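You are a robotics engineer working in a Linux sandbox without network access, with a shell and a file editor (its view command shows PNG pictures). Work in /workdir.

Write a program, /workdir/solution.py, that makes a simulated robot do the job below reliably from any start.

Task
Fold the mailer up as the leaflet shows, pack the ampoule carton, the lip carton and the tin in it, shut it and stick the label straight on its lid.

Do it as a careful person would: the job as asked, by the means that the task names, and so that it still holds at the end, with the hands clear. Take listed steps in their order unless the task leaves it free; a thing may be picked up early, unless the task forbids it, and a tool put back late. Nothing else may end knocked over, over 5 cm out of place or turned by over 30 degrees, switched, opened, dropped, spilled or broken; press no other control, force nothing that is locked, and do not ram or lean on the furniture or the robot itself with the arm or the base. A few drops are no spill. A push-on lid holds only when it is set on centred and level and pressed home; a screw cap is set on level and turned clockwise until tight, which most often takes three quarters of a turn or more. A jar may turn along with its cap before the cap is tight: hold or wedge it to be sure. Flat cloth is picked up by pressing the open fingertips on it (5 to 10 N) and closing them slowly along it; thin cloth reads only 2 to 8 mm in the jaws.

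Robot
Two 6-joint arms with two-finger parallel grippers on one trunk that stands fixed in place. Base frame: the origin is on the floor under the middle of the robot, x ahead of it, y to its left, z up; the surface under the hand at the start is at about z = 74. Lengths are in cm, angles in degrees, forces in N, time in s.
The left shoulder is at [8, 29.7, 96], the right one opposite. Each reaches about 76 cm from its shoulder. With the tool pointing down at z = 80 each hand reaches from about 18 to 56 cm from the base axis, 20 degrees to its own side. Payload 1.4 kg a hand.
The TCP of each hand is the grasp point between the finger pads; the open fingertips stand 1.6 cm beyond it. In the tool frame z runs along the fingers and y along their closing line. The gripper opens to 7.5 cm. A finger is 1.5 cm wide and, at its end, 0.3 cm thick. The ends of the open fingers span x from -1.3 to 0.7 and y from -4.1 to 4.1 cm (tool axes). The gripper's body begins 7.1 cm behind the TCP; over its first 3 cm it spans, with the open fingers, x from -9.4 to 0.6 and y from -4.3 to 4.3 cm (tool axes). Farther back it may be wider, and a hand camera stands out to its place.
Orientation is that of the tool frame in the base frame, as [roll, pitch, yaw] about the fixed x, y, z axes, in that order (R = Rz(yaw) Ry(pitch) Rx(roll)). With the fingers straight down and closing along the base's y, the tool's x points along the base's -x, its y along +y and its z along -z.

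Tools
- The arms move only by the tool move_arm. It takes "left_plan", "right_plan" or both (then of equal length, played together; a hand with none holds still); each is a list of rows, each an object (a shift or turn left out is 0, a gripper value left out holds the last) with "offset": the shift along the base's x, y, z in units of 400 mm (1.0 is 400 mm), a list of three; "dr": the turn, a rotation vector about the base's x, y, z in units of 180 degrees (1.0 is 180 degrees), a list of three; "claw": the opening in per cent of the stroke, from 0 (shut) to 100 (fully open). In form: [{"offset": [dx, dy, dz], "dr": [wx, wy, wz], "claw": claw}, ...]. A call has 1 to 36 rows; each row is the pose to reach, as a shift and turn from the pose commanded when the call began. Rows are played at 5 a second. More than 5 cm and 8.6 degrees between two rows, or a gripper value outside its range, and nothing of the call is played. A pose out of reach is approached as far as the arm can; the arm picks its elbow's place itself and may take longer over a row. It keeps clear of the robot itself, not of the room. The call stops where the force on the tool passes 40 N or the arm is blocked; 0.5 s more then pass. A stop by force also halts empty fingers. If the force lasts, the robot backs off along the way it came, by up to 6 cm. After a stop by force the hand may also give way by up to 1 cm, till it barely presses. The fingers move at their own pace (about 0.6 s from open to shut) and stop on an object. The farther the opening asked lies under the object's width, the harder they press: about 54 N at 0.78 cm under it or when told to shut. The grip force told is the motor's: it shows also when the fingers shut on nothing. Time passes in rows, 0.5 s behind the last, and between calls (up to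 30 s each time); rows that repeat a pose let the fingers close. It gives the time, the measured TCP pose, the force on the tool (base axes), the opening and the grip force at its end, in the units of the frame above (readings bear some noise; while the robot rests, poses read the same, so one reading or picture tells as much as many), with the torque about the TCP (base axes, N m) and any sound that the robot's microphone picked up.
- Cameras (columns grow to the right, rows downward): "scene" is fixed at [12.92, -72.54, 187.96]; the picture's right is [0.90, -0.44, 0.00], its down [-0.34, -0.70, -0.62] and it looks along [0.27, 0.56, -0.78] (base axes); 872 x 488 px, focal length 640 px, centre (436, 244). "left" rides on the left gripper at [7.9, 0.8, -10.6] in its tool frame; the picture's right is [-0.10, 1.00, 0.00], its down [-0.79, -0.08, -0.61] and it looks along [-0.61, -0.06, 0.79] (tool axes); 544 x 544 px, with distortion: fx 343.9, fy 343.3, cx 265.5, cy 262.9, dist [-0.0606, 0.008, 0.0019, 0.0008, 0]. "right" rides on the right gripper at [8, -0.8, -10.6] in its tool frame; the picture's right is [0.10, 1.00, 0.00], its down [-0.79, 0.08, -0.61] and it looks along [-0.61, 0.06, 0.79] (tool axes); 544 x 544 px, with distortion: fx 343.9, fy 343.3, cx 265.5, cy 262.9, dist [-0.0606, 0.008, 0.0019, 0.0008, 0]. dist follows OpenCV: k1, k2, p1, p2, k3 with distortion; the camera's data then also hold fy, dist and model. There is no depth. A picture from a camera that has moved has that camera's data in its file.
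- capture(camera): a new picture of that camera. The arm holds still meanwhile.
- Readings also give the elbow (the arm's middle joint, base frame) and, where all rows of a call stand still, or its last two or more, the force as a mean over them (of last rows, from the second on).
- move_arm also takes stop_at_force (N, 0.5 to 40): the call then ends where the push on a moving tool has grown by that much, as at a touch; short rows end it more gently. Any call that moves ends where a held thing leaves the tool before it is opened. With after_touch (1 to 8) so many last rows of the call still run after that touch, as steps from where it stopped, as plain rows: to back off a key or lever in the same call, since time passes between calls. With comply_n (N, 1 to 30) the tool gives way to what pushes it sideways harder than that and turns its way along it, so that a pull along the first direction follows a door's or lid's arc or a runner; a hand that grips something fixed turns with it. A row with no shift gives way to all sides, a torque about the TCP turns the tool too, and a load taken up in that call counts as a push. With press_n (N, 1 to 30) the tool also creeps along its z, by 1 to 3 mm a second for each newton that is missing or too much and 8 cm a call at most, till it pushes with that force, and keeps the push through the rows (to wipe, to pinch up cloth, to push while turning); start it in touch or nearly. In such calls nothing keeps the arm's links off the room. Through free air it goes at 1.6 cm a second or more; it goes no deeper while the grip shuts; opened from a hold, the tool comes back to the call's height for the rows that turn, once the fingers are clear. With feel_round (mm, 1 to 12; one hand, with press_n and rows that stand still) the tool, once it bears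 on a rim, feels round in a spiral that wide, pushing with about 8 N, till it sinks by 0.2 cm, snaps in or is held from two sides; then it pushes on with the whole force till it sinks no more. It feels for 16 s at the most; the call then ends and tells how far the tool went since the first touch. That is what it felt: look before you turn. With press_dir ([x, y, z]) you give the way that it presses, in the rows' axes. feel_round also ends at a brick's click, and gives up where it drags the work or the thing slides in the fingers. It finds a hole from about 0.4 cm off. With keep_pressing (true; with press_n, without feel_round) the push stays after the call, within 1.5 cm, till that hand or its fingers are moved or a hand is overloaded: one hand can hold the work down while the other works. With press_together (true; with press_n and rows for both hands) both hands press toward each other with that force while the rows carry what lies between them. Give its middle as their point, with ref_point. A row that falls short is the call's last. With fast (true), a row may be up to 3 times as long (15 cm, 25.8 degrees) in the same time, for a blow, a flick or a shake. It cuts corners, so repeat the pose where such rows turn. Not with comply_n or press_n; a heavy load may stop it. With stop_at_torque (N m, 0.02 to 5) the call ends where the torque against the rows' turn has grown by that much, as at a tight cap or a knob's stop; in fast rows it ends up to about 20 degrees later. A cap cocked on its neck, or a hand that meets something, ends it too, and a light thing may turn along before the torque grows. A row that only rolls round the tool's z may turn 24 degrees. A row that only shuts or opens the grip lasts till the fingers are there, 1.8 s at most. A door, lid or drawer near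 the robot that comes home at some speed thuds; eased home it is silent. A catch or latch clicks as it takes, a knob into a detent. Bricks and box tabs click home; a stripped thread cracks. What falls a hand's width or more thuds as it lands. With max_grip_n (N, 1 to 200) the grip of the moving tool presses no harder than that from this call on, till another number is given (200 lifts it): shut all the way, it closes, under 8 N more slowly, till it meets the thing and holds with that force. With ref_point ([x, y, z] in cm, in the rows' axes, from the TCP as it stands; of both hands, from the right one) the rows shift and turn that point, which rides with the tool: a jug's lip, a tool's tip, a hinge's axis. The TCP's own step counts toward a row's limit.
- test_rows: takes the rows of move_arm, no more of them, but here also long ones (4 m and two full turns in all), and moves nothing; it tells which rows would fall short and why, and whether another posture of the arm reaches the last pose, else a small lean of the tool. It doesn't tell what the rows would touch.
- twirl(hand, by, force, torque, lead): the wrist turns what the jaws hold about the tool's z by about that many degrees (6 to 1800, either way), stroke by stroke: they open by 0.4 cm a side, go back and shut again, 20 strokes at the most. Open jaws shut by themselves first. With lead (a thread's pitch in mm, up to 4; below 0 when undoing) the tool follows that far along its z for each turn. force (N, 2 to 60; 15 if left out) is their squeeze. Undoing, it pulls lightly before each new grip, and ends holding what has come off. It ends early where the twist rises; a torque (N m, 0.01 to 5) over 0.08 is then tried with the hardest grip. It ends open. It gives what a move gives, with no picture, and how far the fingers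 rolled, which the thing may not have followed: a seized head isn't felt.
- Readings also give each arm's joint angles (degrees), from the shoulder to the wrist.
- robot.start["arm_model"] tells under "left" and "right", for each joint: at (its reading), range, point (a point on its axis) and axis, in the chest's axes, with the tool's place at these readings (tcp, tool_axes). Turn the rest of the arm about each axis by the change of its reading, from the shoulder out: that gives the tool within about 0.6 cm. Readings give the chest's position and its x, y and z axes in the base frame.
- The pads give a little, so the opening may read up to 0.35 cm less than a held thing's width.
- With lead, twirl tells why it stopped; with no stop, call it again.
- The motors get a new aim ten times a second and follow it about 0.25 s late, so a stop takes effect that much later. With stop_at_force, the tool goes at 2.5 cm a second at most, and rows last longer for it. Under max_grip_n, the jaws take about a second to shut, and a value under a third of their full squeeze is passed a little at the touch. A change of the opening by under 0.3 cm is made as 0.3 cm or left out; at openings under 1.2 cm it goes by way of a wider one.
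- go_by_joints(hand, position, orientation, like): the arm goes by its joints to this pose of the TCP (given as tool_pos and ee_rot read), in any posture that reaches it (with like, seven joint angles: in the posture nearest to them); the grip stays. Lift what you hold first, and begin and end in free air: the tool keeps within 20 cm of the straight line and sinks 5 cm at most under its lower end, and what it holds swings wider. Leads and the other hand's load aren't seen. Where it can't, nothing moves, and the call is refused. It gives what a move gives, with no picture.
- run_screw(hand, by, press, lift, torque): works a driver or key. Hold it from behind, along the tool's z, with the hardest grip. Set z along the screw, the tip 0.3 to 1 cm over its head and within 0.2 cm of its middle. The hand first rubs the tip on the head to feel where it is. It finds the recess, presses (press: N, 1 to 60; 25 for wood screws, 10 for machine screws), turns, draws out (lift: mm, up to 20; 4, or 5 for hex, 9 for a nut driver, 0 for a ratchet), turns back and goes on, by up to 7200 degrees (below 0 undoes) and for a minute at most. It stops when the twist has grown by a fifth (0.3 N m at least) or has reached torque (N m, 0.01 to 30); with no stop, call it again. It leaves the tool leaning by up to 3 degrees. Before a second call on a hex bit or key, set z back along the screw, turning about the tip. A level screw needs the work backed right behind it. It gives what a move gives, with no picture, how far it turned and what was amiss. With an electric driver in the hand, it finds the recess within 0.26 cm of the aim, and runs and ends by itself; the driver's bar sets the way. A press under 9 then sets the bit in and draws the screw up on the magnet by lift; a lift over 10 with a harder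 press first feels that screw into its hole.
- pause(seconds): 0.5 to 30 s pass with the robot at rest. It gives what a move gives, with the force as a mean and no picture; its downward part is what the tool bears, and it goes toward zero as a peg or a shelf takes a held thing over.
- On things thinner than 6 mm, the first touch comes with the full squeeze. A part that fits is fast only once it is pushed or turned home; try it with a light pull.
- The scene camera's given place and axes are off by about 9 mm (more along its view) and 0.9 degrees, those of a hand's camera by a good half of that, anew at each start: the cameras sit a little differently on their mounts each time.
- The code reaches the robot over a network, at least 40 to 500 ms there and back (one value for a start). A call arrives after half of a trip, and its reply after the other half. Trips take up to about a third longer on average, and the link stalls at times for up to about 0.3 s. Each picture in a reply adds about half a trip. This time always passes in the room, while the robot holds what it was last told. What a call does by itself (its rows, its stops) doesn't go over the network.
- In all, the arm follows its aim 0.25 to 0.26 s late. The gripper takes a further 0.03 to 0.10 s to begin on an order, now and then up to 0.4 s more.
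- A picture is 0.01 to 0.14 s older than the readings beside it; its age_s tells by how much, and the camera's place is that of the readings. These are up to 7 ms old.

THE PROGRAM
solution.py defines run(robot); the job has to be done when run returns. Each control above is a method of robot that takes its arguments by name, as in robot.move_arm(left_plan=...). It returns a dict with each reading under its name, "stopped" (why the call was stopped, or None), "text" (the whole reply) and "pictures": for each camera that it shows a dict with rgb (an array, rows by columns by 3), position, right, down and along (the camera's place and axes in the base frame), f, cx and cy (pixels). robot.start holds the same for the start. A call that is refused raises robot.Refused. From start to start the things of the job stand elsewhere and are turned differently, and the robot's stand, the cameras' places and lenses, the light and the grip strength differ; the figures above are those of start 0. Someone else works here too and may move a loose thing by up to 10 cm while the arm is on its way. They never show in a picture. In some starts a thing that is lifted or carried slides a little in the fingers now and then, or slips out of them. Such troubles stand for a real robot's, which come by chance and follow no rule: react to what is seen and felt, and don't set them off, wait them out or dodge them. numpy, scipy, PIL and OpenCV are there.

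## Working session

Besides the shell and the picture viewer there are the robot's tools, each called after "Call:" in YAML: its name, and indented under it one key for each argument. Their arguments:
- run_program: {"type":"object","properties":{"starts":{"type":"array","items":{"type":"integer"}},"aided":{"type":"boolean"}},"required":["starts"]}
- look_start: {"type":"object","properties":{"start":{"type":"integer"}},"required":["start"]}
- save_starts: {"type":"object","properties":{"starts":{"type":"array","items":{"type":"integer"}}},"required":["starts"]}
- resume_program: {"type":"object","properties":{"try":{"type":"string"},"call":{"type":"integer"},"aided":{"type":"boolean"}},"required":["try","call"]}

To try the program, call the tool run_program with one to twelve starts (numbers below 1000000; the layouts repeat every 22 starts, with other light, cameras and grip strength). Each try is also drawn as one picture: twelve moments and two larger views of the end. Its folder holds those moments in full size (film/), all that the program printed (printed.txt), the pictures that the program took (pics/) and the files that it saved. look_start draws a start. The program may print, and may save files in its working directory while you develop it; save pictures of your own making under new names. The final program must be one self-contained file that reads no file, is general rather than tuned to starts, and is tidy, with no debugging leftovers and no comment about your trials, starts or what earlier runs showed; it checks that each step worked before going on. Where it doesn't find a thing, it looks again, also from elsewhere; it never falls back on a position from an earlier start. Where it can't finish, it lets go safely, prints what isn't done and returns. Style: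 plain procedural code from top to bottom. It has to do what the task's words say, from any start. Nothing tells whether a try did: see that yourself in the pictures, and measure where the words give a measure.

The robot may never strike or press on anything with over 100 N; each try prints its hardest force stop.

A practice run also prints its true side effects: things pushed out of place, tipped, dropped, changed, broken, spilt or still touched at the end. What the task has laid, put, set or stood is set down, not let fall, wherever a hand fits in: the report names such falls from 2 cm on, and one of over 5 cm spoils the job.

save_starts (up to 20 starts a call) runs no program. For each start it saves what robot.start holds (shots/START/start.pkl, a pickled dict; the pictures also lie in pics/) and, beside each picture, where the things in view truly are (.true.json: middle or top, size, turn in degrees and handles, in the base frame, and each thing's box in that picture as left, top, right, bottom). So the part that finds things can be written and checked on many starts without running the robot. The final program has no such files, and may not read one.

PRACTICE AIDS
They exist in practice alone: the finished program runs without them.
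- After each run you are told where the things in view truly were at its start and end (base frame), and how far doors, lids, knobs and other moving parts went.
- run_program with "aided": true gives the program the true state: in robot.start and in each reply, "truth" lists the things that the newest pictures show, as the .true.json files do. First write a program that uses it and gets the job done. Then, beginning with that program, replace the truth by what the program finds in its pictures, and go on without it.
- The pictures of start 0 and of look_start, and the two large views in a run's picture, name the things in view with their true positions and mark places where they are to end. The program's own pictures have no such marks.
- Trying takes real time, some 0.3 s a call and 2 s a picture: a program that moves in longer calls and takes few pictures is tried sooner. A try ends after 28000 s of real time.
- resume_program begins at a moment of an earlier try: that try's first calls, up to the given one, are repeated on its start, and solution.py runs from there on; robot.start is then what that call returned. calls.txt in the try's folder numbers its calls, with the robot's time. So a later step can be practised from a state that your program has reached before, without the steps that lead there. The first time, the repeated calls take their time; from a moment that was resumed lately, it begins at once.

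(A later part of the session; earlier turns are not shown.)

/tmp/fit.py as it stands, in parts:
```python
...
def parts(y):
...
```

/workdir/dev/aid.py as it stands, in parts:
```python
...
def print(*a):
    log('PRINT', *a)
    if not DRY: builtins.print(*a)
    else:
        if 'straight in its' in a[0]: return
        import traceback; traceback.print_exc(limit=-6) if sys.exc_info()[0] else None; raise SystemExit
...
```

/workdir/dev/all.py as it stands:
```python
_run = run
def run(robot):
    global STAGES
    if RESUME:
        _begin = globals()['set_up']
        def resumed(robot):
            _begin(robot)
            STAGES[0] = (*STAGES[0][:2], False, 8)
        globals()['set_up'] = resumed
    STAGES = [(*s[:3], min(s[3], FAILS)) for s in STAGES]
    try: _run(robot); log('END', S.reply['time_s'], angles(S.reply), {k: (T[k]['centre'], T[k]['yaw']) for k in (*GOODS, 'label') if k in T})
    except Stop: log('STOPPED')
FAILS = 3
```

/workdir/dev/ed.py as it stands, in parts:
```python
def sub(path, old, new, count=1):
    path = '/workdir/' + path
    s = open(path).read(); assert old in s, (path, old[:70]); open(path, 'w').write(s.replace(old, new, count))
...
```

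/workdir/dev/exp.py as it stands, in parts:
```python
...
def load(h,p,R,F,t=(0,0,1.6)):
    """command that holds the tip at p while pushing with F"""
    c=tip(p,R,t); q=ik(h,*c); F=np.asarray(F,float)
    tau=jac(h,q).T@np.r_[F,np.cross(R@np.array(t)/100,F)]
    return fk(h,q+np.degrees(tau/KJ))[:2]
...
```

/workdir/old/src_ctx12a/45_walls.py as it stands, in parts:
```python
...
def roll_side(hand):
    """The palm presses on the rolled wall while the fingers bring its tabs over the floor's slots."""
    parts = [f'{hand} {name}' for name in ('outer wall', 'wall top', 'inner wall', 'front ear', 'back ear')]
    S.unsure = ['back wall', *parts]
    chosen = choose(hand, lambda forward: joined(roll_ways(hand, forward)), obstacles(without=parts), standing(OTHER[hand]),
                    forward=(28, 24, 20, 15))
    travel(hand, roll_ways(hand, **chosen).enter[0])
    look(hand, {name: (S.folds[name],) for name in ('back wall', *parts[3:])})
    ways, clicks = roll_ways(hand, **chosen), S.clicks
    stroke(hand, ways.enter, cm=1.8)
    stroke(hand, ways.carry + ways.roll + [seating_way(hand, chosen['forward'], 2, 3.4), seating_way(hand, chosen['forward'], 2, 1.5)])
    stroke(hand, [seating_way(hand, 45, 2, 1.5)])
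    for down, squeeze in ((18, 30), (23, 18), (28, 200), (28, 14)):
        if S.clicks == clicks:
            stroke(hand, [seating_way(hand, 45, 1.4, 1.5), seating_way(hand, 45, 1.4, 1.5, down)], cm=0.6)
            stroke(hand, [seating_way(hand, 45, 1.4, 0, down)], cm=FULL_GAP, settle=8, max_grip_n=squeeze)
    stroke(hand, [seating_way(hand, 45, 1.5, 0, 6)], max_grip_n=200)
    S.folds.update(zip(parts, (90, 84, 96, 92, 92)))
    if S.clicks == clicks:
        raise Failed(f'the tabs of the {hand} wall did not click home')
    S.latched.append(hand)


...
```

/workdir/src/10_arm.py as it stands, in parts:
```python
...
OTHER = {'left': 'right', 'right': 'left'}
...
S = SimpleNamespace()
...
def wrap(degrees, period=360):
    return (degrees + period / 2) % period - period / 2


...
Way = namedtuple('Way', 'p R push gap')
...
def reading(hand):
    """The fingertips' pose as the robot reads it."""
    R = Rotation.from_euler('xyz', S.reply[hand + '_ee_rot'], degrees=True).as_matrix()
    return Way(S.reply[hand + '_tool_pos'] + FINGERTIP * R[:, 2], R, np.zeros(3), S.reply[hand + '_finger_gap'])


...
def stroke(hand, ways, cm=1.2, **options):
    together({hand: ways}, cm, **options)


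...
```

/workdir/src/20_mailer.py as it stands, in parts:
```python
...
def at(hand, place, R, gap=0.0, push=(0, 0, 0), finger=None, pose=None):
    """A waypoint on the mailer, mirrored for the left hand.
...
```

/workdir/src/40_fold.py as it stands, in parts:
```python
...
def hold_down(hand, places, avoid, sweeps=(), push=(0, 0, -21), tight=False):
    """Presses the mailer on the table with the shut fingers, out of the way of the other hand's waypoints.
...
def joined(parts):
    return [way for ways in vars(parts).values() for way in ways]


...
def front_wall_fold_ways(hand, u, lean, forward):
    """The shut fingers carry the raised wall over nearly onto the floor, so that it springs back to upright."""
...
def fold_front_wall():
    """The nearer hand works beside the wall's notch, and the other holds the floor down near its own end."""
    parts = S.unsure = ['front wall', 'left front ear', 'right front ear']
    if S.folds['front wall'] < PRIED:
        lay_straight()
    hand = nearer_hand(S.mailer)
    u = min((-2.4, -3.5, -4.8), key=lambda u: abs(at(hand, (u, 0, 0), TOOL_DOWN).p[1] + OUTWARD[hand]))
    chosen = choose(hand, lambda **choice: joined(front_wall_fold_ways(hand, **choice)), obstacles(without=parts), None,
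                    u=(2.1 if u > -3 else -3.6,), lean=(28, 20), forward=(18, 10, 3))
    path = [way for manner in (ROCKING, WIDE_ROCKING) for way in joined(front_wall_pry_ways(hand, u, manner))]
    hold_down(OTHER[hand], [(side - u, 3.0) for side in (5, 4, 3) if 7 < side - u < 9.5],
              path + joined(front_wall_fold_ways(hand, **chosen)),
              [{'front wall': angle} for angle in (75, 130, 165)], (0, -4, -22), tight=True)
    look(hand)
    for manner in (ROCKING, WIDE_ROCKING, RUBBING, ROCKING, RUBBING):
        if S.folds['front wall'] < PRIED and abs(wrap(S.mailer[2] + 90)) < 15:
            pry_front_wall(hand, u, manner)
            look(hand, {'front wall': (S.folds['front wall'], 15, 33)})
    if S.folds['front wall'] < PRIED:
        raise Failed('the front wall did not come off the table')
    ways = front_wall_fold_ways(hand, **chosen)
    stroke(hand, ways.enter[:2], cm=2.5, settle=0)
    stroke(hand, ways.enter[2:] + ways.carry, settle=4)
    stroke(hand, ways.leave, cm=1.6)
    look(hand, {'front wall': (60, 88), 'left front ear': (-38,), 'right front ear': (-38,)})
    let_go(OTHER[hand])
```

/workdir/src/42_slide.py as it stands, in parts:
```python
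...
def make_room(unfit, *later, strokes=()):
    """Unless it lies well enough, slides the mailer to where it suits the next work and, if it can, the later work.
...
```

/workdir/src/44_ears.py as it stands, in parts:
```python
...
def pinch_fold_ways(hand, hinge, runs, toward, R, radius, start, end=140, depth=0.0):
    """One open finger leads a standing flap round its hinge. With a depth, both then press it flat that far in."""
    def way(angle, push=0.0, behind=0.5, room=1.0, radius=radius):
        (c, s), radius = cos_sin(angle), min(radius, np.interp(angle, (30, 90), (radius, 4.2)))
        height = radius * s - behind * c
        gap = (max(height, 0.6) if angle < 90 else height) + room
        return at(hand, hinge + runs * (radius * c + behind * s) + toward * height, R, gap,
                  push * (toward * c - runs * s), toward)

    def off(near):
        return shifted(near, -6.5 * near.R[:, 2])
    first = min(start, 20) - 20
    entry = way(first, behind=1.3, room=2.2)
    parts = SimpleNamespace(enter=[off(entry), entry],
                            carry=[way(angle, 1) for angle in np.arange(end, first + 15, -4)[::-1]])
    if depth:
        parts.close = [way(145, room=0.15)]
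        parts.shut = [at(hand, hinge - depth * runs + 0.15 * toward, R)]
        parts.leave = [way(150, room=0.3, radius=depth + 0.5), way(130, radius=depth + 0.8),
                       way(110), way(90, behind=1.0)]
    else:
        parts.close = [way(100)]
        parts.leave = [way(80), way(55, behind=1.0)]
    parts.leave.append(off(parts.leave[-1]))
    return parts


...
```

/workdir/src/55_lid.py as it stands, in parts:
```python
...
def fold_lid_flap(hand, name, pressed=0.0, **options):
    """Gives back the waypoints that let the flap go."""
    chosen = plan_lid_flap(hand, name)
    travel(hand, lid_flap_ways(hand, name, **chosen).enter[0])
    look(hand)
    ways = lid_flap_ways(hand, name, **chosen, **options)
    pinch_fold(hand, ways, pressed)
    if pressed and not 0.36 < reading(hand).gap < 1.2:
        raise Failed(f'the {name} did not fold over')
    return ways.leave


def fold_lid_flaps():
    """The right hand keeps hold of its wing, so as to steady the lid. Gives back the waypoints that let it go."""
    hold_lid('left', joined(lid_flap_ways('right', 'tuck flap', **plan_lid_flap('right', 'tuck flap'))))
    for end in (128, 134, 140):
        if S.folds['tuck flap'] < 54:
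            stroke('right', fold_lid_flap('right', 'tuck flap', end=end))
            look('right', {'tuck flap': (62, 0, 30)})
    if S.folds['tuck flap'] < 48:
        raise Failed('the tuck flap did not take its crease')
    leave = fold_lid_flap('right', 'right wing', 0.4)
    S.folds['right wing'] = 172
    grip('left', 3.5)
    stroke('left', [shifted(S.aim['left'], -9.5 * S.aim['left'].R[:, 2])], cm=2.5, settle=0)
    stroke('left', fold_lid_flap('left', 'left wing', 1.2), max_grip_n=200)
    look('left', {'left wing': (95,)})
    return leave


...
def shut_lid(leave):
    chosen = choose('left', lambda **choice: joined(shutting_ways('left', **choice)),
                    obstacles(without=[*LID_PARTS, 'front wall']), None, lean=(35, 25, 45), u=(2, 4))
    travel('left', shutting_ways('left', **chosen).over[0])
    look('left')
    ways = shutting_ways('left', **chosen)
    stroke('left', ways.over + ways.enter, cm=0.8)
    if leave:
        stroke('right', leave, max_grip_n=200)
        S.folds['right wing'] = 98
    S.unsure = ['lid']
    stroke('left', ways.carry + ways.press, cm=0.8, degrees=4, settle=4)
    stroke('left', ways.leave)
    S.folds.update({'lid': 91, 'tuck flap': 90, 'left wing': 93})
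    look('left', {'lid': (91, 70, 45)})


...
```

```bash
cd /workdir; for d in runs/080_* runs/085_* runs/086_*; do echo -n "${d#runs/} "; grep -m2 -E '^#[0-9]+ hold_down' $d/log.txt | tail -1 | cut -d'|' -f1 | cut -d' ' -f3,5-7,13-15 | tr '\n' ' '; grep -m1 -A0 -E 'choose hold_down' $d/log.txt | grep -o "{.*}" | grep '3\.0)' | tr -d "'{}" | sed 's/place: //; s/lean: //; s/forward: //; s/turn: //' | tr '\n' ' '; echo "pries $(grep -c 'fit.* fw:' <(sed -n '/== .*fold_front_wall/,/fold_front_wall [lr] tip/p' $d/log.txt))"; done | paste - -
```

```text
080_start10 r 9.0 2.8 -0.2 1 1 23 pries 1	080_start12 l 9.2 2.3 -0.2 -0 4 23 pries 1
080_start16 l 7.6 2.3 -0.4 0 8 23 pries 1	080_start18 l 7.7 2.5 0.3 1 6 24 pries 1
080_start19 l 7.6 2.5 -0.2 -0 -0 24 pries 1	080_start2 l 8.8 2.6 0.2 1 3 24 pries 1
080_start20 r 7.7 2.3 -0.1 1 2 25 pries 1	080_start3 l 9.1 2.6 -0.2 -1 9 22 pries 1
080_start4 r 7.6 2.4 -0.3 -0 2 23 pries 1	080_start6 l 9.0 2.3 -0.1 0 3 24 pries 1
080_start8 r 7.5 2.7 0.1 2 2 24 pries 1	080_start9 l 7.4 2.4 0.2 0 5 24 pries 1
085_start100 l 7.8 2.5 0.2 0 2 25 pries 1	085_start101 l 9.1 2.0 -0.3 -1 8 23 pries 1
085_start102 l 9.1 2.4 -0.6 -2 7 20 (8.8, 3.0), 48, -20, (0, 0) pries 1	085_start103 l 7.6 2.1 -0.2 -1 6 22 pries 1
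085_start104 l 7.7 2.7 0.1 1 -0 24 pries 1	085_start105 l 9.1 2.3 -0.1 1 2 24 pries 1
085_start106 l 7.7 2.8 0.4 0 -0 25 pries 1	085_start107 l 7.6 2.5 -0.1 0 0 24 pries 1
085_start108 r 7.6 2.8 0.3 1 1 25 pries 1	085_start109 l 9.2 1.9 -0.3 -1 2 21 (8.8, 3.0), 48, -10, (0, 0) pries 1
085_start110 l 7.4 2.3 -0.1 0 -0 26 pries 1	085_start111 l 9.1 2.1 -0.2 -1 3 22 (8.8, 3.0), 48, -10, (0, 0) pries 1
086_start112 l 9.3 2.2 -0.2 1 6 23 pries 1	086_start113 l 8.8 2.1 -0.2 -0 2 23 (8.5, 3.0), 48, 10, (-25, 0) pries 1
086_start114 r 7.4 2.3 -0.3 1 9 21 pries 1	086_start115 l 9.0 2.4 -0.1 1 1 26 pries 1
086_start116 l 9.2 1.8 -0.2 1 1 24 (8.8, 3.0), 48, 10, (-25, 0) pries 1	086_start117 l 7.8 2.5 0.1 1 -0 24 pries 1
086_start118 r 7.5 2.5 0.2 -1 4 23 pries 1	086_start119 l 9.1 2.0 -0.2 1 1 24 (8.8, 3.0), 48, 10, (-25, 0) pries 1
086_start120 r 9.0 2.8 0.3 1 1 25 pries 1	086_start121 l 9.0 2.6 -0.4 -0 8 22 (8.8, 3.0), 48, -20, (0, 0) pries 1
086_start122 l 8.7 2.6 -0.1 0 1 23 pries 1	086_start123 l 9.1 2.2 -0.4 -2 9 22 pries 1
```

```bash
cd /workdir; cat > /tmp/t2.py <<'E'
import pickle,sys,glob
src=''.join(open(p).read() for p in sorted(glob.glob('/workdir/src/*.py'))); exec(src)
np.set_printoptions(precision=1,suppress=True)
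d='/workdir/runs/086_start120'
f=sorted(glob.glob(d+'/cp_*fold_front_ear_right.pkl'))[0]
n,st,T=pickle.load(open(f,'rb'))
for k,v in st.items(): setattr(S,k,v if k not in('aim','sent') else {h:Way(*w) for h,w in v.items()})
print(S.places,S.edge,S.mailer,T.get('label feeder'))
for x in range(54,28,-1): print(x,''.join('#' if S.room[y+70,x-10]<=0 else '.' for y in range(50,-45,-1)))
def slide_box(t): print('slide',t); S.mailer=t
make_room(unfit_for_front_ears, unfit_for_back_ears, unfit_for_left_wall)
E
python3 /tmp/t2.py; grep -n -E 'slide_box|room ' runs/086_start120/log.txt | cut -c1-170 | head -20
```

```text
{'label': array([ 41.8, -27.5, -81.9]), 'feeder': array([ 46. , -26.9, -81.9])} 18.0 [ 38.5   4.9 -94. ] {'name': 'label feeder', 'centre': [46.1, -27.0, 77.7], 'size': [12.0, 11.8, 7.5], 'yaw': -81.0, 'tilt': 0, 'foot_top_z': [74.0, 81.5]}
54 ...##########...............................................................#######............
53 ....#########..............................................................########............
52 ###.#########............................................................##########............
51 ###..########...........................................................###########............
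50 ############............................................................############...........
49 ############............................................................############...........
48 ############............................................................############...........
47 ############............................................................############...........
46 ############............................................................############...........
45 ############............................................................############...........
44 ############.............................................................###########...........
43 .###########.............................................................###########...........
42 .###########.............................................................###########...........
41 .###########.............................................................##########............
40 .###########..............................................................######...............
39 .###########...................................................................................
38 .###########...................................................................................
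37 .###########...................................................................................
36 .###########...................................................................................
35 .###########...................................................................................
34 .###########...................................................................................
33 .###########...................................................................................
32 .###########...................................................................................
31 .###########...................................................................................
30 .###########...................................................................................
29 ############...................................................................................
slide [  37.5   -4.5 -100. ]
2:  TRAVEL left arrive room 0.8 margin 9 cloud 47.0 ball 0 row 0/5 at [-44.  30.  22.] table 28.6 beam 9.1 arm 50.3
17:  drag [  41.34    9.76 -222.73] -> [  33.5    12.5  -178.49] room [3.7 3.1 2.7 3.5 5.5]
40:  drag [  30.68    9.86 -197.23] -> [  36.72   14.34 -161.49] room [8.89 5.9  5.29 3.5  2.5 ]
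59:  drag [  33.11   11.77 -185.54] -> [  34.93   12.35 -137.77] room [5.29 4.7  4.5  4.89 4.7 ]
78:  drag [  32.22   11.78 -167.21] -> [  34.07   11.82 -128.6 ] room [5.7  5.29 4.89 5.89 3.89]
97:  drag [  33.76   11.49 -132.24] -> [ 39.26   5.4  -90.  ] room [ 5.5  2.3 -0.5 -3.5 -4.5]
142:#92 slide_box l tip 1.0 -7.2 4.4 err 6.6 -1.4 -0.1 F 16 -4 9 g0.26 | 36.9,2.9,-92 t0 fw:90 lfe:-38 rfe:-38
172:#117 slide_box l tip 5.3 -5.5 4.5 err 0.1 -0.1 -0.0 F -4 1 0 g0.26 | 37.3,4.4,-91 t0 fw:86 lfe:-38 rfe:-38
250:#191 slide_box l tip 9.8 -7.1 4.2 err 0.1 -0.3 -0.3 F -3 3 -2 g0.24 | 36.1,10.7,-90 t0 fw:86 lfe:95 rfe:95
256:  room far [ 37.28   4.39 -90.83] -> [ 36.35  10.54 -90.25] unfit 0.0 (2 s)
282:  room far [ 36.46  10.83 -90.34] -> [ 36.46  10.83 -90.34] unfit 0.0 (0 s)
320:#253 slide_box l tip -4.3 -3.9 4.5 err 0.2 0.1 -0.0 F 5 -5 5 g0.26 | 37.8,1.9,-99 t0 fw:86 lbe:97 lfe:95 rbe:96 rfe:95
326:  room unfit_for_left_wall [ 36.21  10.42 -90.33] -> [ 37.67   1.38 -99.54] unfit 0.0 (1 s)
409:#336 slide_box l tip 27.0 -8.5 2.7 err -0.1 -0.8 -0.1 F -1 1 -2 g0.87 | 36.3,19.5,-91 t1 bw:88 fw:88 lbe:90 lfe:90 liw:87 low:90 lwT:94
415:  room unfit_for_right_wall [  37.72    1.31 -102.9 ] -> [ 36.5   19.6  -90.18] unfit 3.4 (2 s)
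416:  choose hold_down l {'place': (3, 0), 'lean': 10, 'forward': 20, 'turn': (0, 90)} cost 5.9 margin 25 q3 139 strain 19 room 0.5 (2.6s) cloud 0.5 ball 28 row 4/8 at [-
486:#408 slide_box l tip -6.5 0.4 2.8 err 0.2 -0.4 -0.0 F 3 -2 3 g0.87 | 38.8,3.4,-90 t0 bw:89 fw:89 lbe:90 lfe:90 liw:88 low:90 lwT:92 riw:86
513:  TRAVEL left arrive room 0.7 margin 45 cloud 0.7 ball 54 row 0/34 at [-0.  6. 20.] table 14.9 beam 7.7 arm 17.6
530:  TRAVEL left arrive room 0.9 margin 28 cloud 0.9 ball 54 row 7/8 at [-1.  6. 24.] table 16.4 beam 12.0 arm 17.4
537:  TRAVEL left arrive room 0.9 margin 13 cloud 0.9 ball 54 row 0/27 at [-1.  6. 24.] table 12.6 beam 9.0 arm 18.3
```

```bash
cd /workdir; grep -n -B7 -A3 'PRINT.*stopped on' runs/086_start113/log.txt | cut -c1-260;  grep -n -B16 -A40 'PRINT.*left wing' runs/086_start113/log.txt | grep -v ' cap ' | cut -c1-210
```

```text
548-#479 cap l 38.4,0.4,-91 t0 lbe:90 lfe:90 liw:91 low:90 lwT:88 rfe:90 rwT:93
549-   sight lip carton 1 (array([49.66, 30.56, 92.37]), 0.4) (array([49.8, 31. , 92. ]), 75.2) in -26.3
550-#480 take_good l tip 30.3 11.2 3.5 err -0.3 0.3 0.4 F 0 2 2 g6.33 | 38.4,0.4,-91 t0 lbe:90 lfe:90 liw:91 low:90 lwT:88 rfe:90 rwT:93
551-#481 take_good l tip 30.2 11.2 1.2 err -0.4 0.3 0.3 F -0 3 2 g6.33 | 38.4,0.4,-91 t0 lbe:90 lfe:90 liw:91 low:90 lwT:88 rfe:90 rwT:93
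552-#482 take_good l tip 30.2 11.1 1.0 err -0.3 0.1 0.1 F -0 2 1 g4.54 | 38.4,0.4,-91 t0 lbe:90 lfe:90 liw:91 low:90 lwT:88 rfe:90 rwT:93
553-   TEXT stopped in row 5 (left hand): the held thing left the tool; the commanded pose is now the measured one [] [-3.6, 1.0, -1.0] [0.3, 0.8, -0.1]
554-#483 take_good l tip 30.4 11.3 9.8 err -0.1 0.3 0.4 F 1 -4 -1 g0.62 | 38.4,0.4,-91 t0 lbe:90 lfe:90 liw:91 low:90 lwT:88 rfe:90 rwT:93
555:PRINT Trying again, as a hand was stopped on its way.
556-#484 back_off l tip 30.3 11.3 9.8 err -0.1 0.0 0.0 F -0 1 0 g2.41 | 38.4,0.4,-91 t0 lbe:90 lfe:90 liw:91 low:90 lwT:88 rfe:90 rwT:93
557-#484 back_off r tip 27.1 -7.4 20.0 err 0.0 0.0 0.0 F -1 1 -0 g7.5 | 38.4,0.4,-91 t0 lbe:90 lfe:90 liw:91 low:90 lwT:88 rfe:90 rwT:93
558-#485 back_off l tip 30.3 11.1 18.7 err -0.1 -0.1 -0.1 F 2 -10 -4 g2.41 | 38.4,0.4,-91 t0 lbe:90 lwT:88 rfe:90 riw:86 row:90 rwT:93
656-   fit l ok sh 0.78 st 0.03 n358 cam 0.0 0.1 M 38.5 0.0 -92 (d 0.2 0.1 0.0)
657-#573 pinch_fold l tip 12.5 9.5 11.4 err 0.0 -0.1 -0.1 F 3 7 -1 g2.83 | 38.3,-0.1,-93 t0 lbe:90 lwT:88 rbe:90 riw:86 rlW:172 row:90 rwT:93 tf:55
658-#574 lead_round l tip 13.4 6.9 11.5 err 0.2 0.4 -0.0 F -0 5 -1 g1.62 | 38.3,-0.1,-93 t0 lbe:90 llW:8 lwT:88 rbe:90 riw:86 rlW:172 row:90 rwT:93 tf:55
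659-#575 lead_round l tip 13.2 6.1 11.5 err 0.1 0.1 -0.0 F 1 6 -1 g1.62 | 38.4,-0.1,-92 t0 lbe:90 llW:12 lwT:88 rbe:90 riw:86 rlW:172 row:90 rwT:93 tf:55
660-#576 lead_round l tip 13.1 5.8 11.6 err 0.1 0.2 0.1 F 2 5 -1 g2.32 | 38.5,-0.2,-91 t0 lbe:90 llW:16 lwT:88 rbe:90 riw:86 rlW:172 row:90 rwT:93 tf:55
661-#577 lead_round l tip 12.9 5.5 11.6 err 0.3 0.3 0.1 F 4 5 -2 g3.0 | 38.4,-0.2,-91 t0 lbe:90 llW:23 lwT:88 rbe:90 riw:86 rlW:172 row:90 rwT:93 tf:55
662-#578 lead_round l tip 12.2 4.8 11.6 err -0.0 -0.1 0.0 F 3 6 -1 g3.39 | 38.5,-0.3,-91 t0 lbe:90 llW:36 low:90 lwT:88 rbe:90 riw:86 rlW:172 rwT:93 tf:55
663-#579 lead_round l tip 11.5 4.4 11.6 err 0.0 -0.2 0.0 F 4 5 -2 g4.09 | 38.4,-0.3,-91 t0 lbe:90 liw:91 llW:50 low:90 lwT:88 rbe:90 rlW:172 rwT:93 tf:55
664-#580 lead_round l tip 10.5 4.3 11.6 err -0.1 -0.1 0.1 F 3 6 -1 g4.56 | 38.4,-0.3,-91 t0 lbe:90 liw:91 llW:65 low:90 lwT:88 rbe:90 rlW:172 rwT:93 tf:55
665-#581 lead_round l tip 9.6 4.5 11.6 err 0.0 0.1 0.1 F 3 4 -2 g4.56 | 38.4,-0.3,-91 t0 lbe:90 liw:91 llW:77 low:90 lwT:88 rbe:90 rlW:172 rwT:93 tf:55
666-#582 lead_round l tip 8.9 4.5 11.5 err 0.1 0.1 -0.0 F 3 2 -0 g4.59 | 38.3,-0.3,-92 t0 lbe:90 liw:91 llW:89 low:90 lwT:88 rbe:90 rlW:172 rwT:93 tf:55
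667-#583 lead_round l tip 8.2 4.5 11.4 err 0.2 0.0 -0.1 F 3 4 -1 g4.59 | 38.3,-0.3,-92 t0 lbe:90 liw:91 llW:101 low:90 lwT:88 rbe:90 rlW:172 rwT:93 tf:55
668-#584 lead_round l tip 7.4 4.7 11.6 err 0.0 0.1 0.0 F 2 -5 -1 g4.09 | 38.4,-0.2,-93 t0 lbe:90 liw:91 llW:115 low:90 lwT:88 rbe:90 rlW:172 rwT:93 tf:55
669-#585 pinch_fold l tip 7.3 4.8 11.5 err 0.5 0.2 -0.1 F 4 5 -1 g2.69 | 38.5,-0.2,-93 t0 lbe:90 liw:91 llW:122 low:90 lwT:88 rbe:90 rlW:172 rwT:93 tf:55
670-#586 pinch_fold l tip 7.5 5.6 11.4 err 0.1 0.0 -0.1 F 0 -1 1 g0.36 | 38.3,-0.3,-92 t0 lbe:90 liw:91 llW:172 low:90 lwT:88 rbe:90 rlW:172 rwT:93 tf:55
671:PRINT Trying again, as the left wing did not fold over.
672-#587 back_off l tip 7.5 5.4 11.4 err -0.0 -0.2 -0.1 F 1 3 -0 g2.16 | 38.8,-0.4,-92 t0 lbe:90 liw:91 llW:126 low:90 lwT:88 rbe:90 rlW:145 rwT:93 tf:55
673-#587 back_off r tip 7.0 5.3 12.4 err -0.1 -0.1 0.0 F 1 -1 -1 g2.35 | 38.8,-0.4,-92 t0 lbe:90 liw:91 llW:126 low:90 lwT:88 rbe:90 rlW:145 rwT:93 tf:55
674-#588 back_off r tip 16.1 6.0 17.1 err -0.1 0.4 0.4 F -2 -5 0 g2.35 | 38.9,-0.6,-91 t0 bw:90 lbe:90 lfe:90 liw:91 llW:120 low:90 lwT:88 rlW:104 tf:55
675-#589 back_off l tip 15.7 5.5 17.4 err 0.1 -0.0 -0.1 F -3 -4 0 g2.16 | 38.9,-0.6,-91 t0 lbe:90 llW:93 low:90 lwT:88 rbe:90 riw:86 rlW:104 row:90 rwT:93 tf:55
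676-#592 true_up r tip 33.2 -4.3 26.3 err 0.0 -0.0 0.3 F 0 4 2 g7.25 | 38.9,-0.6,-91 t0 lfe:90 llW:93 lwT:88 rfe:90 riw:86 rlW:104 row:90 rwT:93
683-   fit r ok sh 0.66 st 0.00 n1049 cam 0.0 0.0 M 38.9 -0.6 -91 (d -0.0 -0.0 0.4) l:-1/-0 tf:55/55 lW:95/93 rW:103/104
684-   fit l ok sh 0.70 st 0.01 n258 cam 0.0 0.0 M 38.9 -0.6 -91 (d -0.0 -0.0 0.4) l:-1/-0 tf:55/55 lW:93/93 rW:103/104
685-   fit r ok sh 0.61 st 0.01 n448 cam 0.1 0.1 M 38.9 -0.8 -91 (d 0.0 -0.2 0.3) l:-0/-0 tf:55/55 lW:93/93 rW:97/104
686-   fit l ok sh 0.62 st 0.02 n522 cam 0.0 0.1 M 38.9 -0.7 -91 (d 0.0 -0.1 0.1) l:1/-0 tf:54/55 lW:93/93 rW:104/104
687-   fit r ok sh 0.64 st 0.01 n616 cam 0.0 0.1 M 38.9 -0.8 -91 (d -0.0 -0.2 0.2) l:1/-0 tf:58/55 lW:96/93 rW:103/104
688-   fit l ok sh 0.58 st 0.02 n780 cam 0.1 0.2 M 38.8 -0.9 -91 (d -0.1 -0.3 0.1) l:7/-0 tf:124/55 lW:95/93 rW:108/104
689-   fit r ok sh 0.66 st 0.01 n1049 cam 0.0 0.1 M 38.8 -0.8 -91 (d -0.1 -0.2 0.3) l:2/-0 tf:53/55 lW:94/93 rW:105/104
690-   label True [ 41.49 -39.75 -84.53] [ 41.6 -39.6 -84. ]
691-== 602_shut_lid t=1084.4
693-   fit l ok sh 0.73 st 0.01 n567 cam 0.0 0.1 M 39.0 -1.1 -91 (d 0.1 -0.5 -0.0)
694-#605 shut_lid l tip 4.2 2.3 15.4 err 0.2 -1.4 -0.7 F -3 4 6 g4.03 | 38.9,-0.6,-91 t0 bw:91 lbe:90 lfe:90 liw:91 llW:93 low:90 lwT:88 l:12 rlW:103 tf:115
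695-#607 shut_lid l tip 4.3 -4.4 7.1 err 0.3 -0.5 -0.4 F -2 3 18 g4.31 | 38.9,-0.6,-91 t0 bw:91 fw:89 lbe:90 lfe:90 liw:91 llW:93 low:90 lwT:88 l:91 tf:88
696-#608 shut_lid l tip 3.9 -4.1 15.5 err -0.1 -0.2 -0.0 F -1 1 -2 g4.34 | 38.9,-0.6,-91 t0 bw:91 fw:89 lbe:90 lfe:90 liw:91 llW:93 low:90 lwT:88 l:91 tf:88
698-   fit l ok sh 0.80 st 0.02 n378 cam 0.0 0.0 M 39.0 -0.9 -91 (d 0.1 -0.3 0.2) l:93/91
699-== 609_take_label t=1111.5
701-   label True [ 41.49 -39.64 -84.43] [ 41.6 -39.6 -84. ]
702-  TRAVEL right take_label room 0.2 margin 2 cloud 0.2 ball 39 row 19/21 at [44. -2.  8.] table 3.4 beam 4.1 arm 51.3
703-#614 take_label r tip 39.8 1.1 8.3 err -0.2 -0.2 -0.4 F 5 1 -3 g5.04 | 38.9,-0.6,-91 t0 lbe:90 lfe:90 liw:91 llW:93 low:90 lwT:88 row:90 rwT:93
704-#615 take_label r tip 39.8 0.4 8.1 err -0.3 -0.2 0.1 F -5 -0 4 g0.03 | 38.9,-0.6,-91 t0 lbe:90 lfe:90 liw:91 llW:93 low:90 lwT:88 row:90 rwT:93
705-#616 take_label r tip 39.6 1.8 13.2 err -0.4 -0.3 -0.3 F 1 1 -1 g0.03 | 38.9,-0.6,-91 t0 lbe:90 lfe:90 liw:91 llW:93 low:90 lwT:88 row:90 rwT:93
707-   label False [ 41.49 -39.64 -84.43] [ 42.8 -39.6 -84. ]
708-== 617_lay_label t=1133.2
710-   fit l ok sh 0.59 st 0.00 n403 cam 0.0 0.0 M 38.8 -0.9 -91 (d -0.1 -0.3 0.2)
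711-   in hand Hold(yaw=40, spin=-90, u=np.float64(1.0927389364671167), v=np.float64(-2.6)) [ 39.31 -90.     0.45  -3.05] {'name': 'label', 'centre': [40.1, -3.2, 86.2], 'size': [6.0, 8.0, 0.0], 'yaw': -91.0, '
```

```bash
cd /workdir; grep -h -E 'pinch_fold [lr].* g0\.[0-9]' runs/08[56]_*/log.txt | awk '{k=$3 ($7>8?" wing":" ear"); for(i=1;i<=NF;i++) if($i ~ /^g0/) print k, $i}' | sort | uniq -c | awk '{a[$2" "$3]=a[$2" "$3]" "$4"x"$1} END{for(k in a) print k, a[k]}'
python3 - <<'E'
import sys; sys.path.insert(0,'dev')
from ed import *
SL, EA = 'src/42_slide.py', 'src/44_ears.py'
sub(F, """    hold_down(OTHER[hand], [(side - u, 3.0) for side in (5, 4, 3) if 7 < side - u < 9.5],
              path + joined(front_wall_fold_ways(hand, **chosen)),
              [{'front wall': angle} for angle in (75, 130, 165)], (0, -4, -22), tight=True)
""", """    path += joined(front_wall_fold_ways(hand, **chosen))
    hold_down(OTHER[hand], [(min(5 - u, 8.0), v) for v in (3, 3.6, 4.2)], path,
              [{'front wall': angle} for angle in (75, 130, 165)], (0, -4, -22), tight=True)
""")
sub(F, '"""The nearer hand works beside the wall\'s notch, and the other holds the floor down near its own end."""',
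       '"""The nearer hand works beside the wall\'s notch. The other holds the floor down, short of the slots at its end."""')
sub(EA, """        parts.leave = [way(150, room=0.3, radius=depth + 0.5), way(130, radius=depth + 0.8),
                       way(110), way(90, behind=1.0)]
""", """        eased = at(hand, hinge - depth * runs - 0.15 * toward, R, 1.1, finger=-toward)
        parts.leave = [eased, way(150, room=0.3, radius=depth + 0.5), way(130, radius=depth + 0.8),
                       way(110), way(90, behind=1.0)]
""")
sub(D, "not 0.36 < reading(hand).gap < 1.2", "not 0.31 < reading(hand).gap < 1.2")
sub(D, """    leave = fold_lid_flap('right', 'right wing', 0.4)
    S.folds['right wing'] = 172
""", """    leave = fold_lid_flap('right', 'right wing', 1.2)
    stroke('right', leave[:1], settle=3)
    S.folds['right wing'] = 158
""")
sub(D, "        S.folds['right wing'] = 98\n", "        S.folds['right wing'] = 94\n")
sub(D, '''"""The right hand keeps hold of its wing, so as to steady the lid. Gives back the waypoints that let it go."""''',
       '''"""Gives back the waypoints on which the right hand lets go of its wing.

    Until then it steadies the lid by that wing, with the fingers a little apart, as a crease deepens while it is held.
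    """''')
E
python3 dev/wrap.py; dev/mk dev/all.py -d 6 11 | grep -E 'hold_down|dry|Trace|Err'; dev/mk dev/all.py
```

```text
l wing  g0.36x1 g0.43x1 g0.44x2 g0.46x1 g0.47x1 g0.48x2 g0.49x5 g0.5x2 g0.51x1 g0.52x1 g0.54x1 g0.56x1 g0.59x3 g0.6x1 g0.61x1
l ear  g0.49x1 g0.52x2 g0.53x9 g0.54x2 g0.55x4 g0.56x4 g0.59x1 g0.61x1
r wing  g0.43x2 g0.45x1 g0.46x2 g0.47x1 g0.48x3 g0.49x4 g0.5x2 g0.51x1 g0.52x1 g0.53x2 g0.55x3 g0.56x2
r ear  g0.5x1 g0.52x1 g0.53x3 g0.54x2 g0.55x5 g0.56x4 g0.57x2 g0.58x1 g0.59x4 g0.6x1
  choose hold_down l {'place': (8.0, 3), 'lean': 48, 'forward': -20, 'turn': (0, 0)} cost 4.4 margin 29 q3 51 strain 20 room 1.0 (1.4s) 
dry ok 854.6 s 368 calls 97 looks
dry ok 871.6 s 379 calls 105 looks
```

```bash
cd /workdir && ls && ls runs | tail -5 && wc -l src/*.py solution.py && head -c 600 solution.py && tail -20 solution.py
```

```text
dev
old
pics
runs
shots
solution.py
src
start0
v
086_start119
086_start120
086_start121
086_start122
086_start123
   340 src/10_arm.py
   268 src/20_mailer.py
   262 src/30_vision.py
   296 src/35_look.py
   368 src/40_fold.py
    97 src/42_slide.py
    98 src/44_ears.py
   198 src/45_walls.py
   147 src/50_pack.py
   135 src/55_lid.py
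   174 src/60_label.py
    86 src/70_run.py
  2661 solution.py
  5130 total
"""Folds the mailer, packs the three goods in it, shuts it and sticks the label on its lid.

Lengths are in cm, angles in degrees and forces in N. Places on the mailer are given as
(u, v, z): u along the floor to the right, v toward the lid, z above the table. A hand's
strokes are written as for the right hand, and mirrored in u for the left.
"""
import re
from collections import namedtuple
from itertools import dropwhile, product
from types import SimpleNamespace

import cv2
import numpy as np
from scipy.optimize import least_squares
from scipy.spatial import cKDTree
from scipy.spatial.transf        cl = np.zeros(TABLE_CELLS.shape[:2], np.uint8)
        for pose, size in ((tray, (13.5, 30.5)), (S.places['feeder'], (12.5, 15)), (np.array([S.edge + 70, S.mailer[1], -90]), (36, 38))):
            cl |= (abs((TABLE_CELLS - placed(pose, np.zeros(3))) @ about(Z, pose[2]))[..., :2] < np.array(size) / 2).all(-1)
        S.clutter = TABLE_CELLS[cl > 0]; S.room = cv2.distanceTransform(1 - cl, cv2.DIST_L2, 5) - cv2.distanceTransform(cl, cv2.DIST_L2, 5) - 0.5 + cl
BASE, VERBOSE, RESUME = 0, 1, None
_run = run
def run(robot):
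    global STAGES
    if RESUME:
        _begin = globals()['set_up']
        def resumed(robot):
            _begin(robot)
            STAGES[0] = (*STAGES[0][:2], False, 8)
        globals()['set_up'] = resumed
    STAGES = [(*s[:3], min(s[3], FAILS)) for s in STAGES]
    try: _run(robot); log('END', S.reply['time_s'], angles(S.reply), {k: (T[k]['centre'], T[k]['yaw']) for k in (*GOODS, 'label') if k in T})
    except Stop: log('STOPPED')
FAILS = 3
if DRY:
    run(Dry(int(sys.argv[1]))); builtins.print('dry ok', S.reply['time_s'], 's', S.robot.n, 'calls', len(S.robot.looks), 'looks')
```

Call:
run_program:
  starts: [124,125,126,127,128,129,130,131,132,133,134,135]
  aided: true

```text
start 124: the program ran to its end; ended at 1792 s after 983 calls; force stops 1, the hardest at 40 N; side effects: none; picture: runs/087_start124/film.png
truly, at the start (base frame, cm): mailer middle [34.9, -8.5, 74.1], turned -114.0 degrees; ampoule carton middle [49.5, 23.5, 75.2], turned -88.0 degrees; mailer inside top [35.2, -8.6, 74.3], turned -114.0 degrees; lip carton middle [31.5, 23.5, 75.2], turned -88.0 degrees; tin middle [38.8, 23.5, 75.2], turned -90.0 degrees; label middle [42.3, -46.7, 81.5], turned -100.0 degrees; mailer left front ear middle [31.8, 6.6, 74.1], turned to -0.0 degrees (shut 90.0, open 0.0); mailer left wall top middle [42.0, 7.5, 74.1], turned to 0.0 degrees (shut 90.0, open 0.0); mailer left outer wall middle [40.5, 4.1, 74.1], turned to -0.0 degrees (shut 90.0, open 0.0); mailer left inner wall middle [43.5, 10.9, 74.1], turned to 0.0 degrees (shut 90.0, open 0.0); goods tray middle [42.0, 23.5, 74.6], turned -90.0 degrees; mailer front wall middle [26.6, -4.8, 74.1], turned to 0.0 degrees (shut 90.0, open 0.0); mailer right front ear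 middle [21.6, -16.2, 74.1], turned to -0.0 degrees (shut 90.0, open 0.0); mailer right outer wall middle [29.2, -21.0, 74.1], turned to -0.0 degrees (shut 90.0, open 0.0); mailer left back ear middle [48.1, -0.7, 74.1], turned to 0.0 degrees (shut 90.0, open 0.0); mailer right wall top middle [27.7, -24.4, 74.1], turned to 0.0 degrees (shut 90.0, open 0.0)
truly, at the end (base frame, cm): mailer middle [39.1, -0.7, 74.1], turned -77.0 degrees; ampoule carton middle [37.9, 1.0, 75.1], turned -161.0 degrees; mailer inside top [39.5, -0.6, 74.3], turned -77.0 degrees; lip carton middle [38.1, 0.1, 76.7], turned -72.0 degrees; tin middle [38.1, -0.1, 78.3], turned 19.0 degrees; label middle [42.3, -46.7, 81.5], turned -100.0 degrees; mailer left lid wing middle [41.9, 12.0, 86.4], turned to 1.3 degrees (shut 90.0, open 0.0); mailer right wall top middle [41.3, -10.5, 81.0], turned to 89.2 degrees (shut 90.0, open 0.0); mailer right lid wing middle [44.1, -8.4, 86.4], turned to 103.3 degrees (shut 90.0, open 0.0); mailer right front ear middle [38.2, -11.2, 77.4], turned to 89.5 degrees (shut 90.0, open 0.0); goods tray middle [42.1, 23.5, 74.6], turned -90.0 degrees; mailer left wall top middle [36.9, 9.1, 81.0], turned to 89.0 degrees (shut 90.0, open 0.0); mailer right outer wall middle [41.4, -10.8, 77.6], turned to 89.6 degrees (shut 90.0, open 0.0); mailer right inner wall middle [41.2, -10.1, 77.6], turned to 90.2 degrees (shut 90.0, open 0.0); mailer left outer wall middle [36.8, 9.4, 77.6], turned to 89.6 degrees (shut 90.0, open 0.0); mailer left inner wall middle [37.0, 8.7, 77.6], turned to 90.4 degrees (shut 90.0, open 0.0)
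truly, parts that move: mailer left front ear turns from 90 (shut) to 0 (open) degrees: -0 at the start, -75.4 to 172 on the way, 89.5 at the end; mailer left wall top turns from 90 (shut) to 0 (open) degrees: 0 at the start, -1 to 94.9 on the way, 89 at the end; mailer left outer wall turns from 90 (shut) to 0 (open) degrees: -0 at the start, -0 to 90.4 on the way, 89.6 at the end; mailer left inner wall turns from 90 (shut) to 0 (open) degrees: 0 at the start, -1.9 to 111.3 on the way, 90.4 at the end; mailer front wall turns from 90 (shut) to 0 (open) degrees: 0 at the start, 0 to 160.6 on the way, 89 at the end; mailer right front ear turns from 90 (shut) to 0 (open) degrees: -0 at the start, -75.4 to 172 on the way, 89.5 at the end; mailer right outer wall turns from 90 (shut) to 0 (open) degrees: -0 at the start, -0.1 to 90.4 on the way, 89.6 at the end; mailer left back ear turns from 90 (shut) to 0 (open) degrees: 0 at the start, -1.6 to 172 on the way, 89.5 at the end
Trying again, as the front wall did not come off the table.
Trying again, as the mailer is not as expected.
Trying again, as the tabs of the left wall did not click home.
Trying again, as the tabs of the left wall did not click home.
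Trying again, as the mailer is not as expected.
Trying again, as the left wing did not fold over.
Trying again, as the left wing did not fold over.
Trying again, as the left wing did not fold over.
Stopped, as the left wing did not fold over. Not done: shutting the lid, sticking the label on.

start 125: the program ran to its end; ended at 1198 s after 709 calls; force stops 1, the hardest at 40 N; side effects: none; picture: runs/087_start125/film.png
truly, at the start (base frame, cm): mailer middle [39.1, -0.8, 74.1], turned -144.0 degrees; ampoule carton middle [49.5, 33.5, 75.2], turned -88.0 degrees; mailer inside top [39.3, -1.1, 74.3], turned -144.0 degrees; lip carton middle [31.5, 33.5, 75.2], turned -88.0 degrees; tin middle [38.8, 33.5, 75.2], turned -90.0 degrees; label middle [41.0, -38.1, 81.5], turned -79.0 degrees; label feeder middle [45.2, -37.3, 77.7], turned -79.0 degrees; goods tray middle [42.0, 33.5, 74.6], turned -90.0 degrees; mailer left front ear middle [43.9, 13.8, 74.1], turned to -0.0 degrees (shut 90.0, open 0.0); mailer front wall middle [33.7, 6.5, 74.1], turned to 0.0 degrees (shut 90.0, open 0.0); mailer right lid wing middle [40.2, -22.2, 74.1], turned to 0.0 degrees (shut 90.0, open 0.0); mailer right back ear middle [34.2, -15.4, 74.1], turned to 0.0 degrees (shut 90.0, open 0.0); mailer left outer wall middle [50.2, 7.3, 74.1], turned to -0.0 degrees (shut 90.0, open 0.0); mailer right front ear middle [23.7, -1.0, 74.1], turned to -0.0 degrees (shut 90.0, open 0.0); mailer left wall top middle [53.2, 9.5, 74.1], turned to 0.0 degrees (shut 90.0, open 0.0); mailer right inner wall middle [22.0, -13.3, 74.1], turned to 0.0 degrees (shut 90.0, open 0.0)
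truly, at the end (base frame, cm): mailer middle [37.6, -1.1, 74.1], turned -78.0 degrees; ampoule carton middle [37.4, 0.0, 75.1], turned -167.0 degrees; mailer inside top [38.0, -1.0, 74.3], turned -78.0 degrees; lip carton middle [36.8, 0.1, 76.7], turned 103.0 degrees; tin middle [38.3, 0.2, 78.3], turned -13.0 degrees; label middle [41.0, -38.1, 81.5], turned -79.0 degrees; mailer left lid wing middle [40.6, 11.5, 86.4], turned to 1.5 degrees (shut 90.0, open 0.0); mailer right lid wing middle [42.5, -8.8, 86.4], turned to 103.5 degrees (shut 90.0, open 0.0); mailer right wall top middle [39.8, -10.9, 80.9], turned to 91.5 degrees (shut 90.0, open 0.0); mailer right front ear middle [36.7, -11.5, 77.4], turned to 89.5 degrees (shut 90.0, open 0.0); mailer left wall top middle [35.5, 8.7, 80.9], turned to 91.4 degrees (shut 90.0, open 0.0); goods tray middle [42.1, 33.5, 74.6], turned -90.0 degrees; label feeder middle [45.2, -37.3, 77.7], turned -79.0 degrees; mailer right outer wall middle [39.8, -11.2, 77.6], turned to 89.6 degrees (shut 90.0, open 0.0); mailer right inner wall middle [39.7, -10.5, 77.6], turned to 87.9 degrees (shut 90.0, open 0.0); mailer left outer wall middle [35.5, 9.0, 77.6], turned to 89.6 degrees (shut 90.0, open 0.0)
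truly, parts that move: mailer left front ear turns from 90 (shut) to 0 (open) degrees: -0 at the start, -75.2 to 172 on the way, 89.5 at the end; mailer front wall turns from 90 (shut) to 0 (open) degrees: 0 at the start, 0 to 160.7 on the way, 89.4 at the end; mailer right lid wing turns from 90 (shut) to 0 (open) degrees: 0 at the start, 0 to 172 on the way, 103.5 at the end; mailer right back ear turns from 90 (shut) to 0 (open) degrees: 0 at the start, 0 to 172 on the way, 89.5 at the end; mailer left outer wall turns from 90 (shut) to 0 (open) degrees: -0 at the start, -0 to 90.4 on the way, 89.6 at the end; mailer right front ear turns from 90 (shut) to 0 (open) degrees: -0 at the start, -75.2 to 172 on the way, 89.5 at the end; mailer left wall top turns from 90 (shut) to 0 (open) degrees: 0 at the start, -0.1 to 94.9 on the way, 91.4 at the end; mailer right inner wall turns from 90 (shut) to 0 (open) degrees: 0 at the start, -0.1 to 109.4 on the way, 87.9 at the end
Trying again, as the mailer is not as expected.
Trying again, as the left wing did not fold over.
Trying again, as the left wing did not fold over.
Trying again, as the left wing did not fold over.
Stopped, as the left wing did not fold over. Not done: shutting the lid, sticking the label on.

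start 126: the program ran to its end; ended at 1250 s after 600 calls; force stops 0; side effects: none; picture: runs/087_start126/film.png
truly, at the start (base frame, cm): mailer middle [41.1, -0.4, 74.1], turned -86.0 degrees; ampoule carton middle [37.7, 33.9, 75.2], turned 90.0 degrees; mailer inside top [41.5, -0.4, 74.3], turned -86.0 degrees; lip carton middle [55.7, 33.3, 75.2], turned 90.0 degrees; tin middle [48.4, 33.5, 75.2], turned 88.0 degrees; label middle [45.7, -34.3, 81.5], turned -93.0 degrees; mailer right front ear middle [33.0, -13.5, 74.1], turned to -0.0 degrees (shut 90.0, open 0.0); mailer front wall middle [32.1, -1.0, 74.1], turned to 0.0 degrees (shut 90.0, open 0.0); mailer right outer wall middle [42.0, -14.1, 74.1], turned to -0.0 degrees (shut 90.0, open 0.0); mailer right wall top middle [42.2, -17.9, 74.1], turned to 0.0 degrees (shut 90.0, open 0.0); mailer left front ear middle [31.5, 11.5, 74.1], turned to -0.0 degrees (shut 90.0, open 0.0); mailer right inner wall middle [42.5, -21.5, 74.1], turned to 0.0 degrees (shut 90.0, open 0.0); mailer right back ear middle [50.8, -12.3, 74.1], turned to 0.0 degrees (shut 90.0, open 0.0); goods tray middle [45.2, 33.6, 74.6], turned 88.0 degrees; mailer back wall middle [50.2, 0.2, 74.1], turned to -0.0 degrees (shut 90.0, open 0.0); mailer left outer wall middle [40.3, 13.3, 74.1], turned to -0.0 degrees (shut 90.0, open 0.0)
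truly, at the end (base frame, cm): mailer middle [36.9, 0.1, 74.1], turned -75.0 degrees; ampoule carton middle [37.6, 0.4, 75.1], turned 15.0 degrees; mailer inside top [37.2, 0.2, 74.3], turned -75.0 degrees; lip carton middle [36.4, 1.6, 76.7], turned -74.0 degrees; tin middle [40.7, 2.4, 77.0], turned 106.0 degrees; label middle [45.7, -34.3, 81.5], turned -93.0 degrees; mailer left lid wing middle [39.0, 12.8, 86.4], turned to 1.3 degrees (shut 90.0, open 0.0); mailer left wall top middle [34.2, 9.8, 81.0], turned to 89.1 degrees (shut 90.0, open 0.0); mailer left outer wall middle [34.1, 10.1, 77.6], turned to 89.6 degrees (shut 90.0, open 0.0); mailer right lid wing middle [42.1, -7.4, 86.4], turned to 102.9 degrees (shut 90.0, open 0.0); mailer right wall top middle [39.5, -9.6, 80.9], turned to 91.3 degrees (shut 90.0, open 0.0); mailer right front ear middle [36.5, -10.4, 77.4], turned to 89.5 degrees (shut 90.0, open 0.0); goods tray middle [45.2, 33.7, 74.6], turned 88.0 degrees; mailer tuck flap middle [39.7, 0.9, 93.7], turned to 54.2 degrees (shut 90.0, open 0.0); mailer right outer wall middle [39.6, -9.9, 77.6], turned to 89.6 degrees (shut 90.0, open 0.0); label feeder middle [50.0, -34.5, 77.7], turned -93.0 degrees
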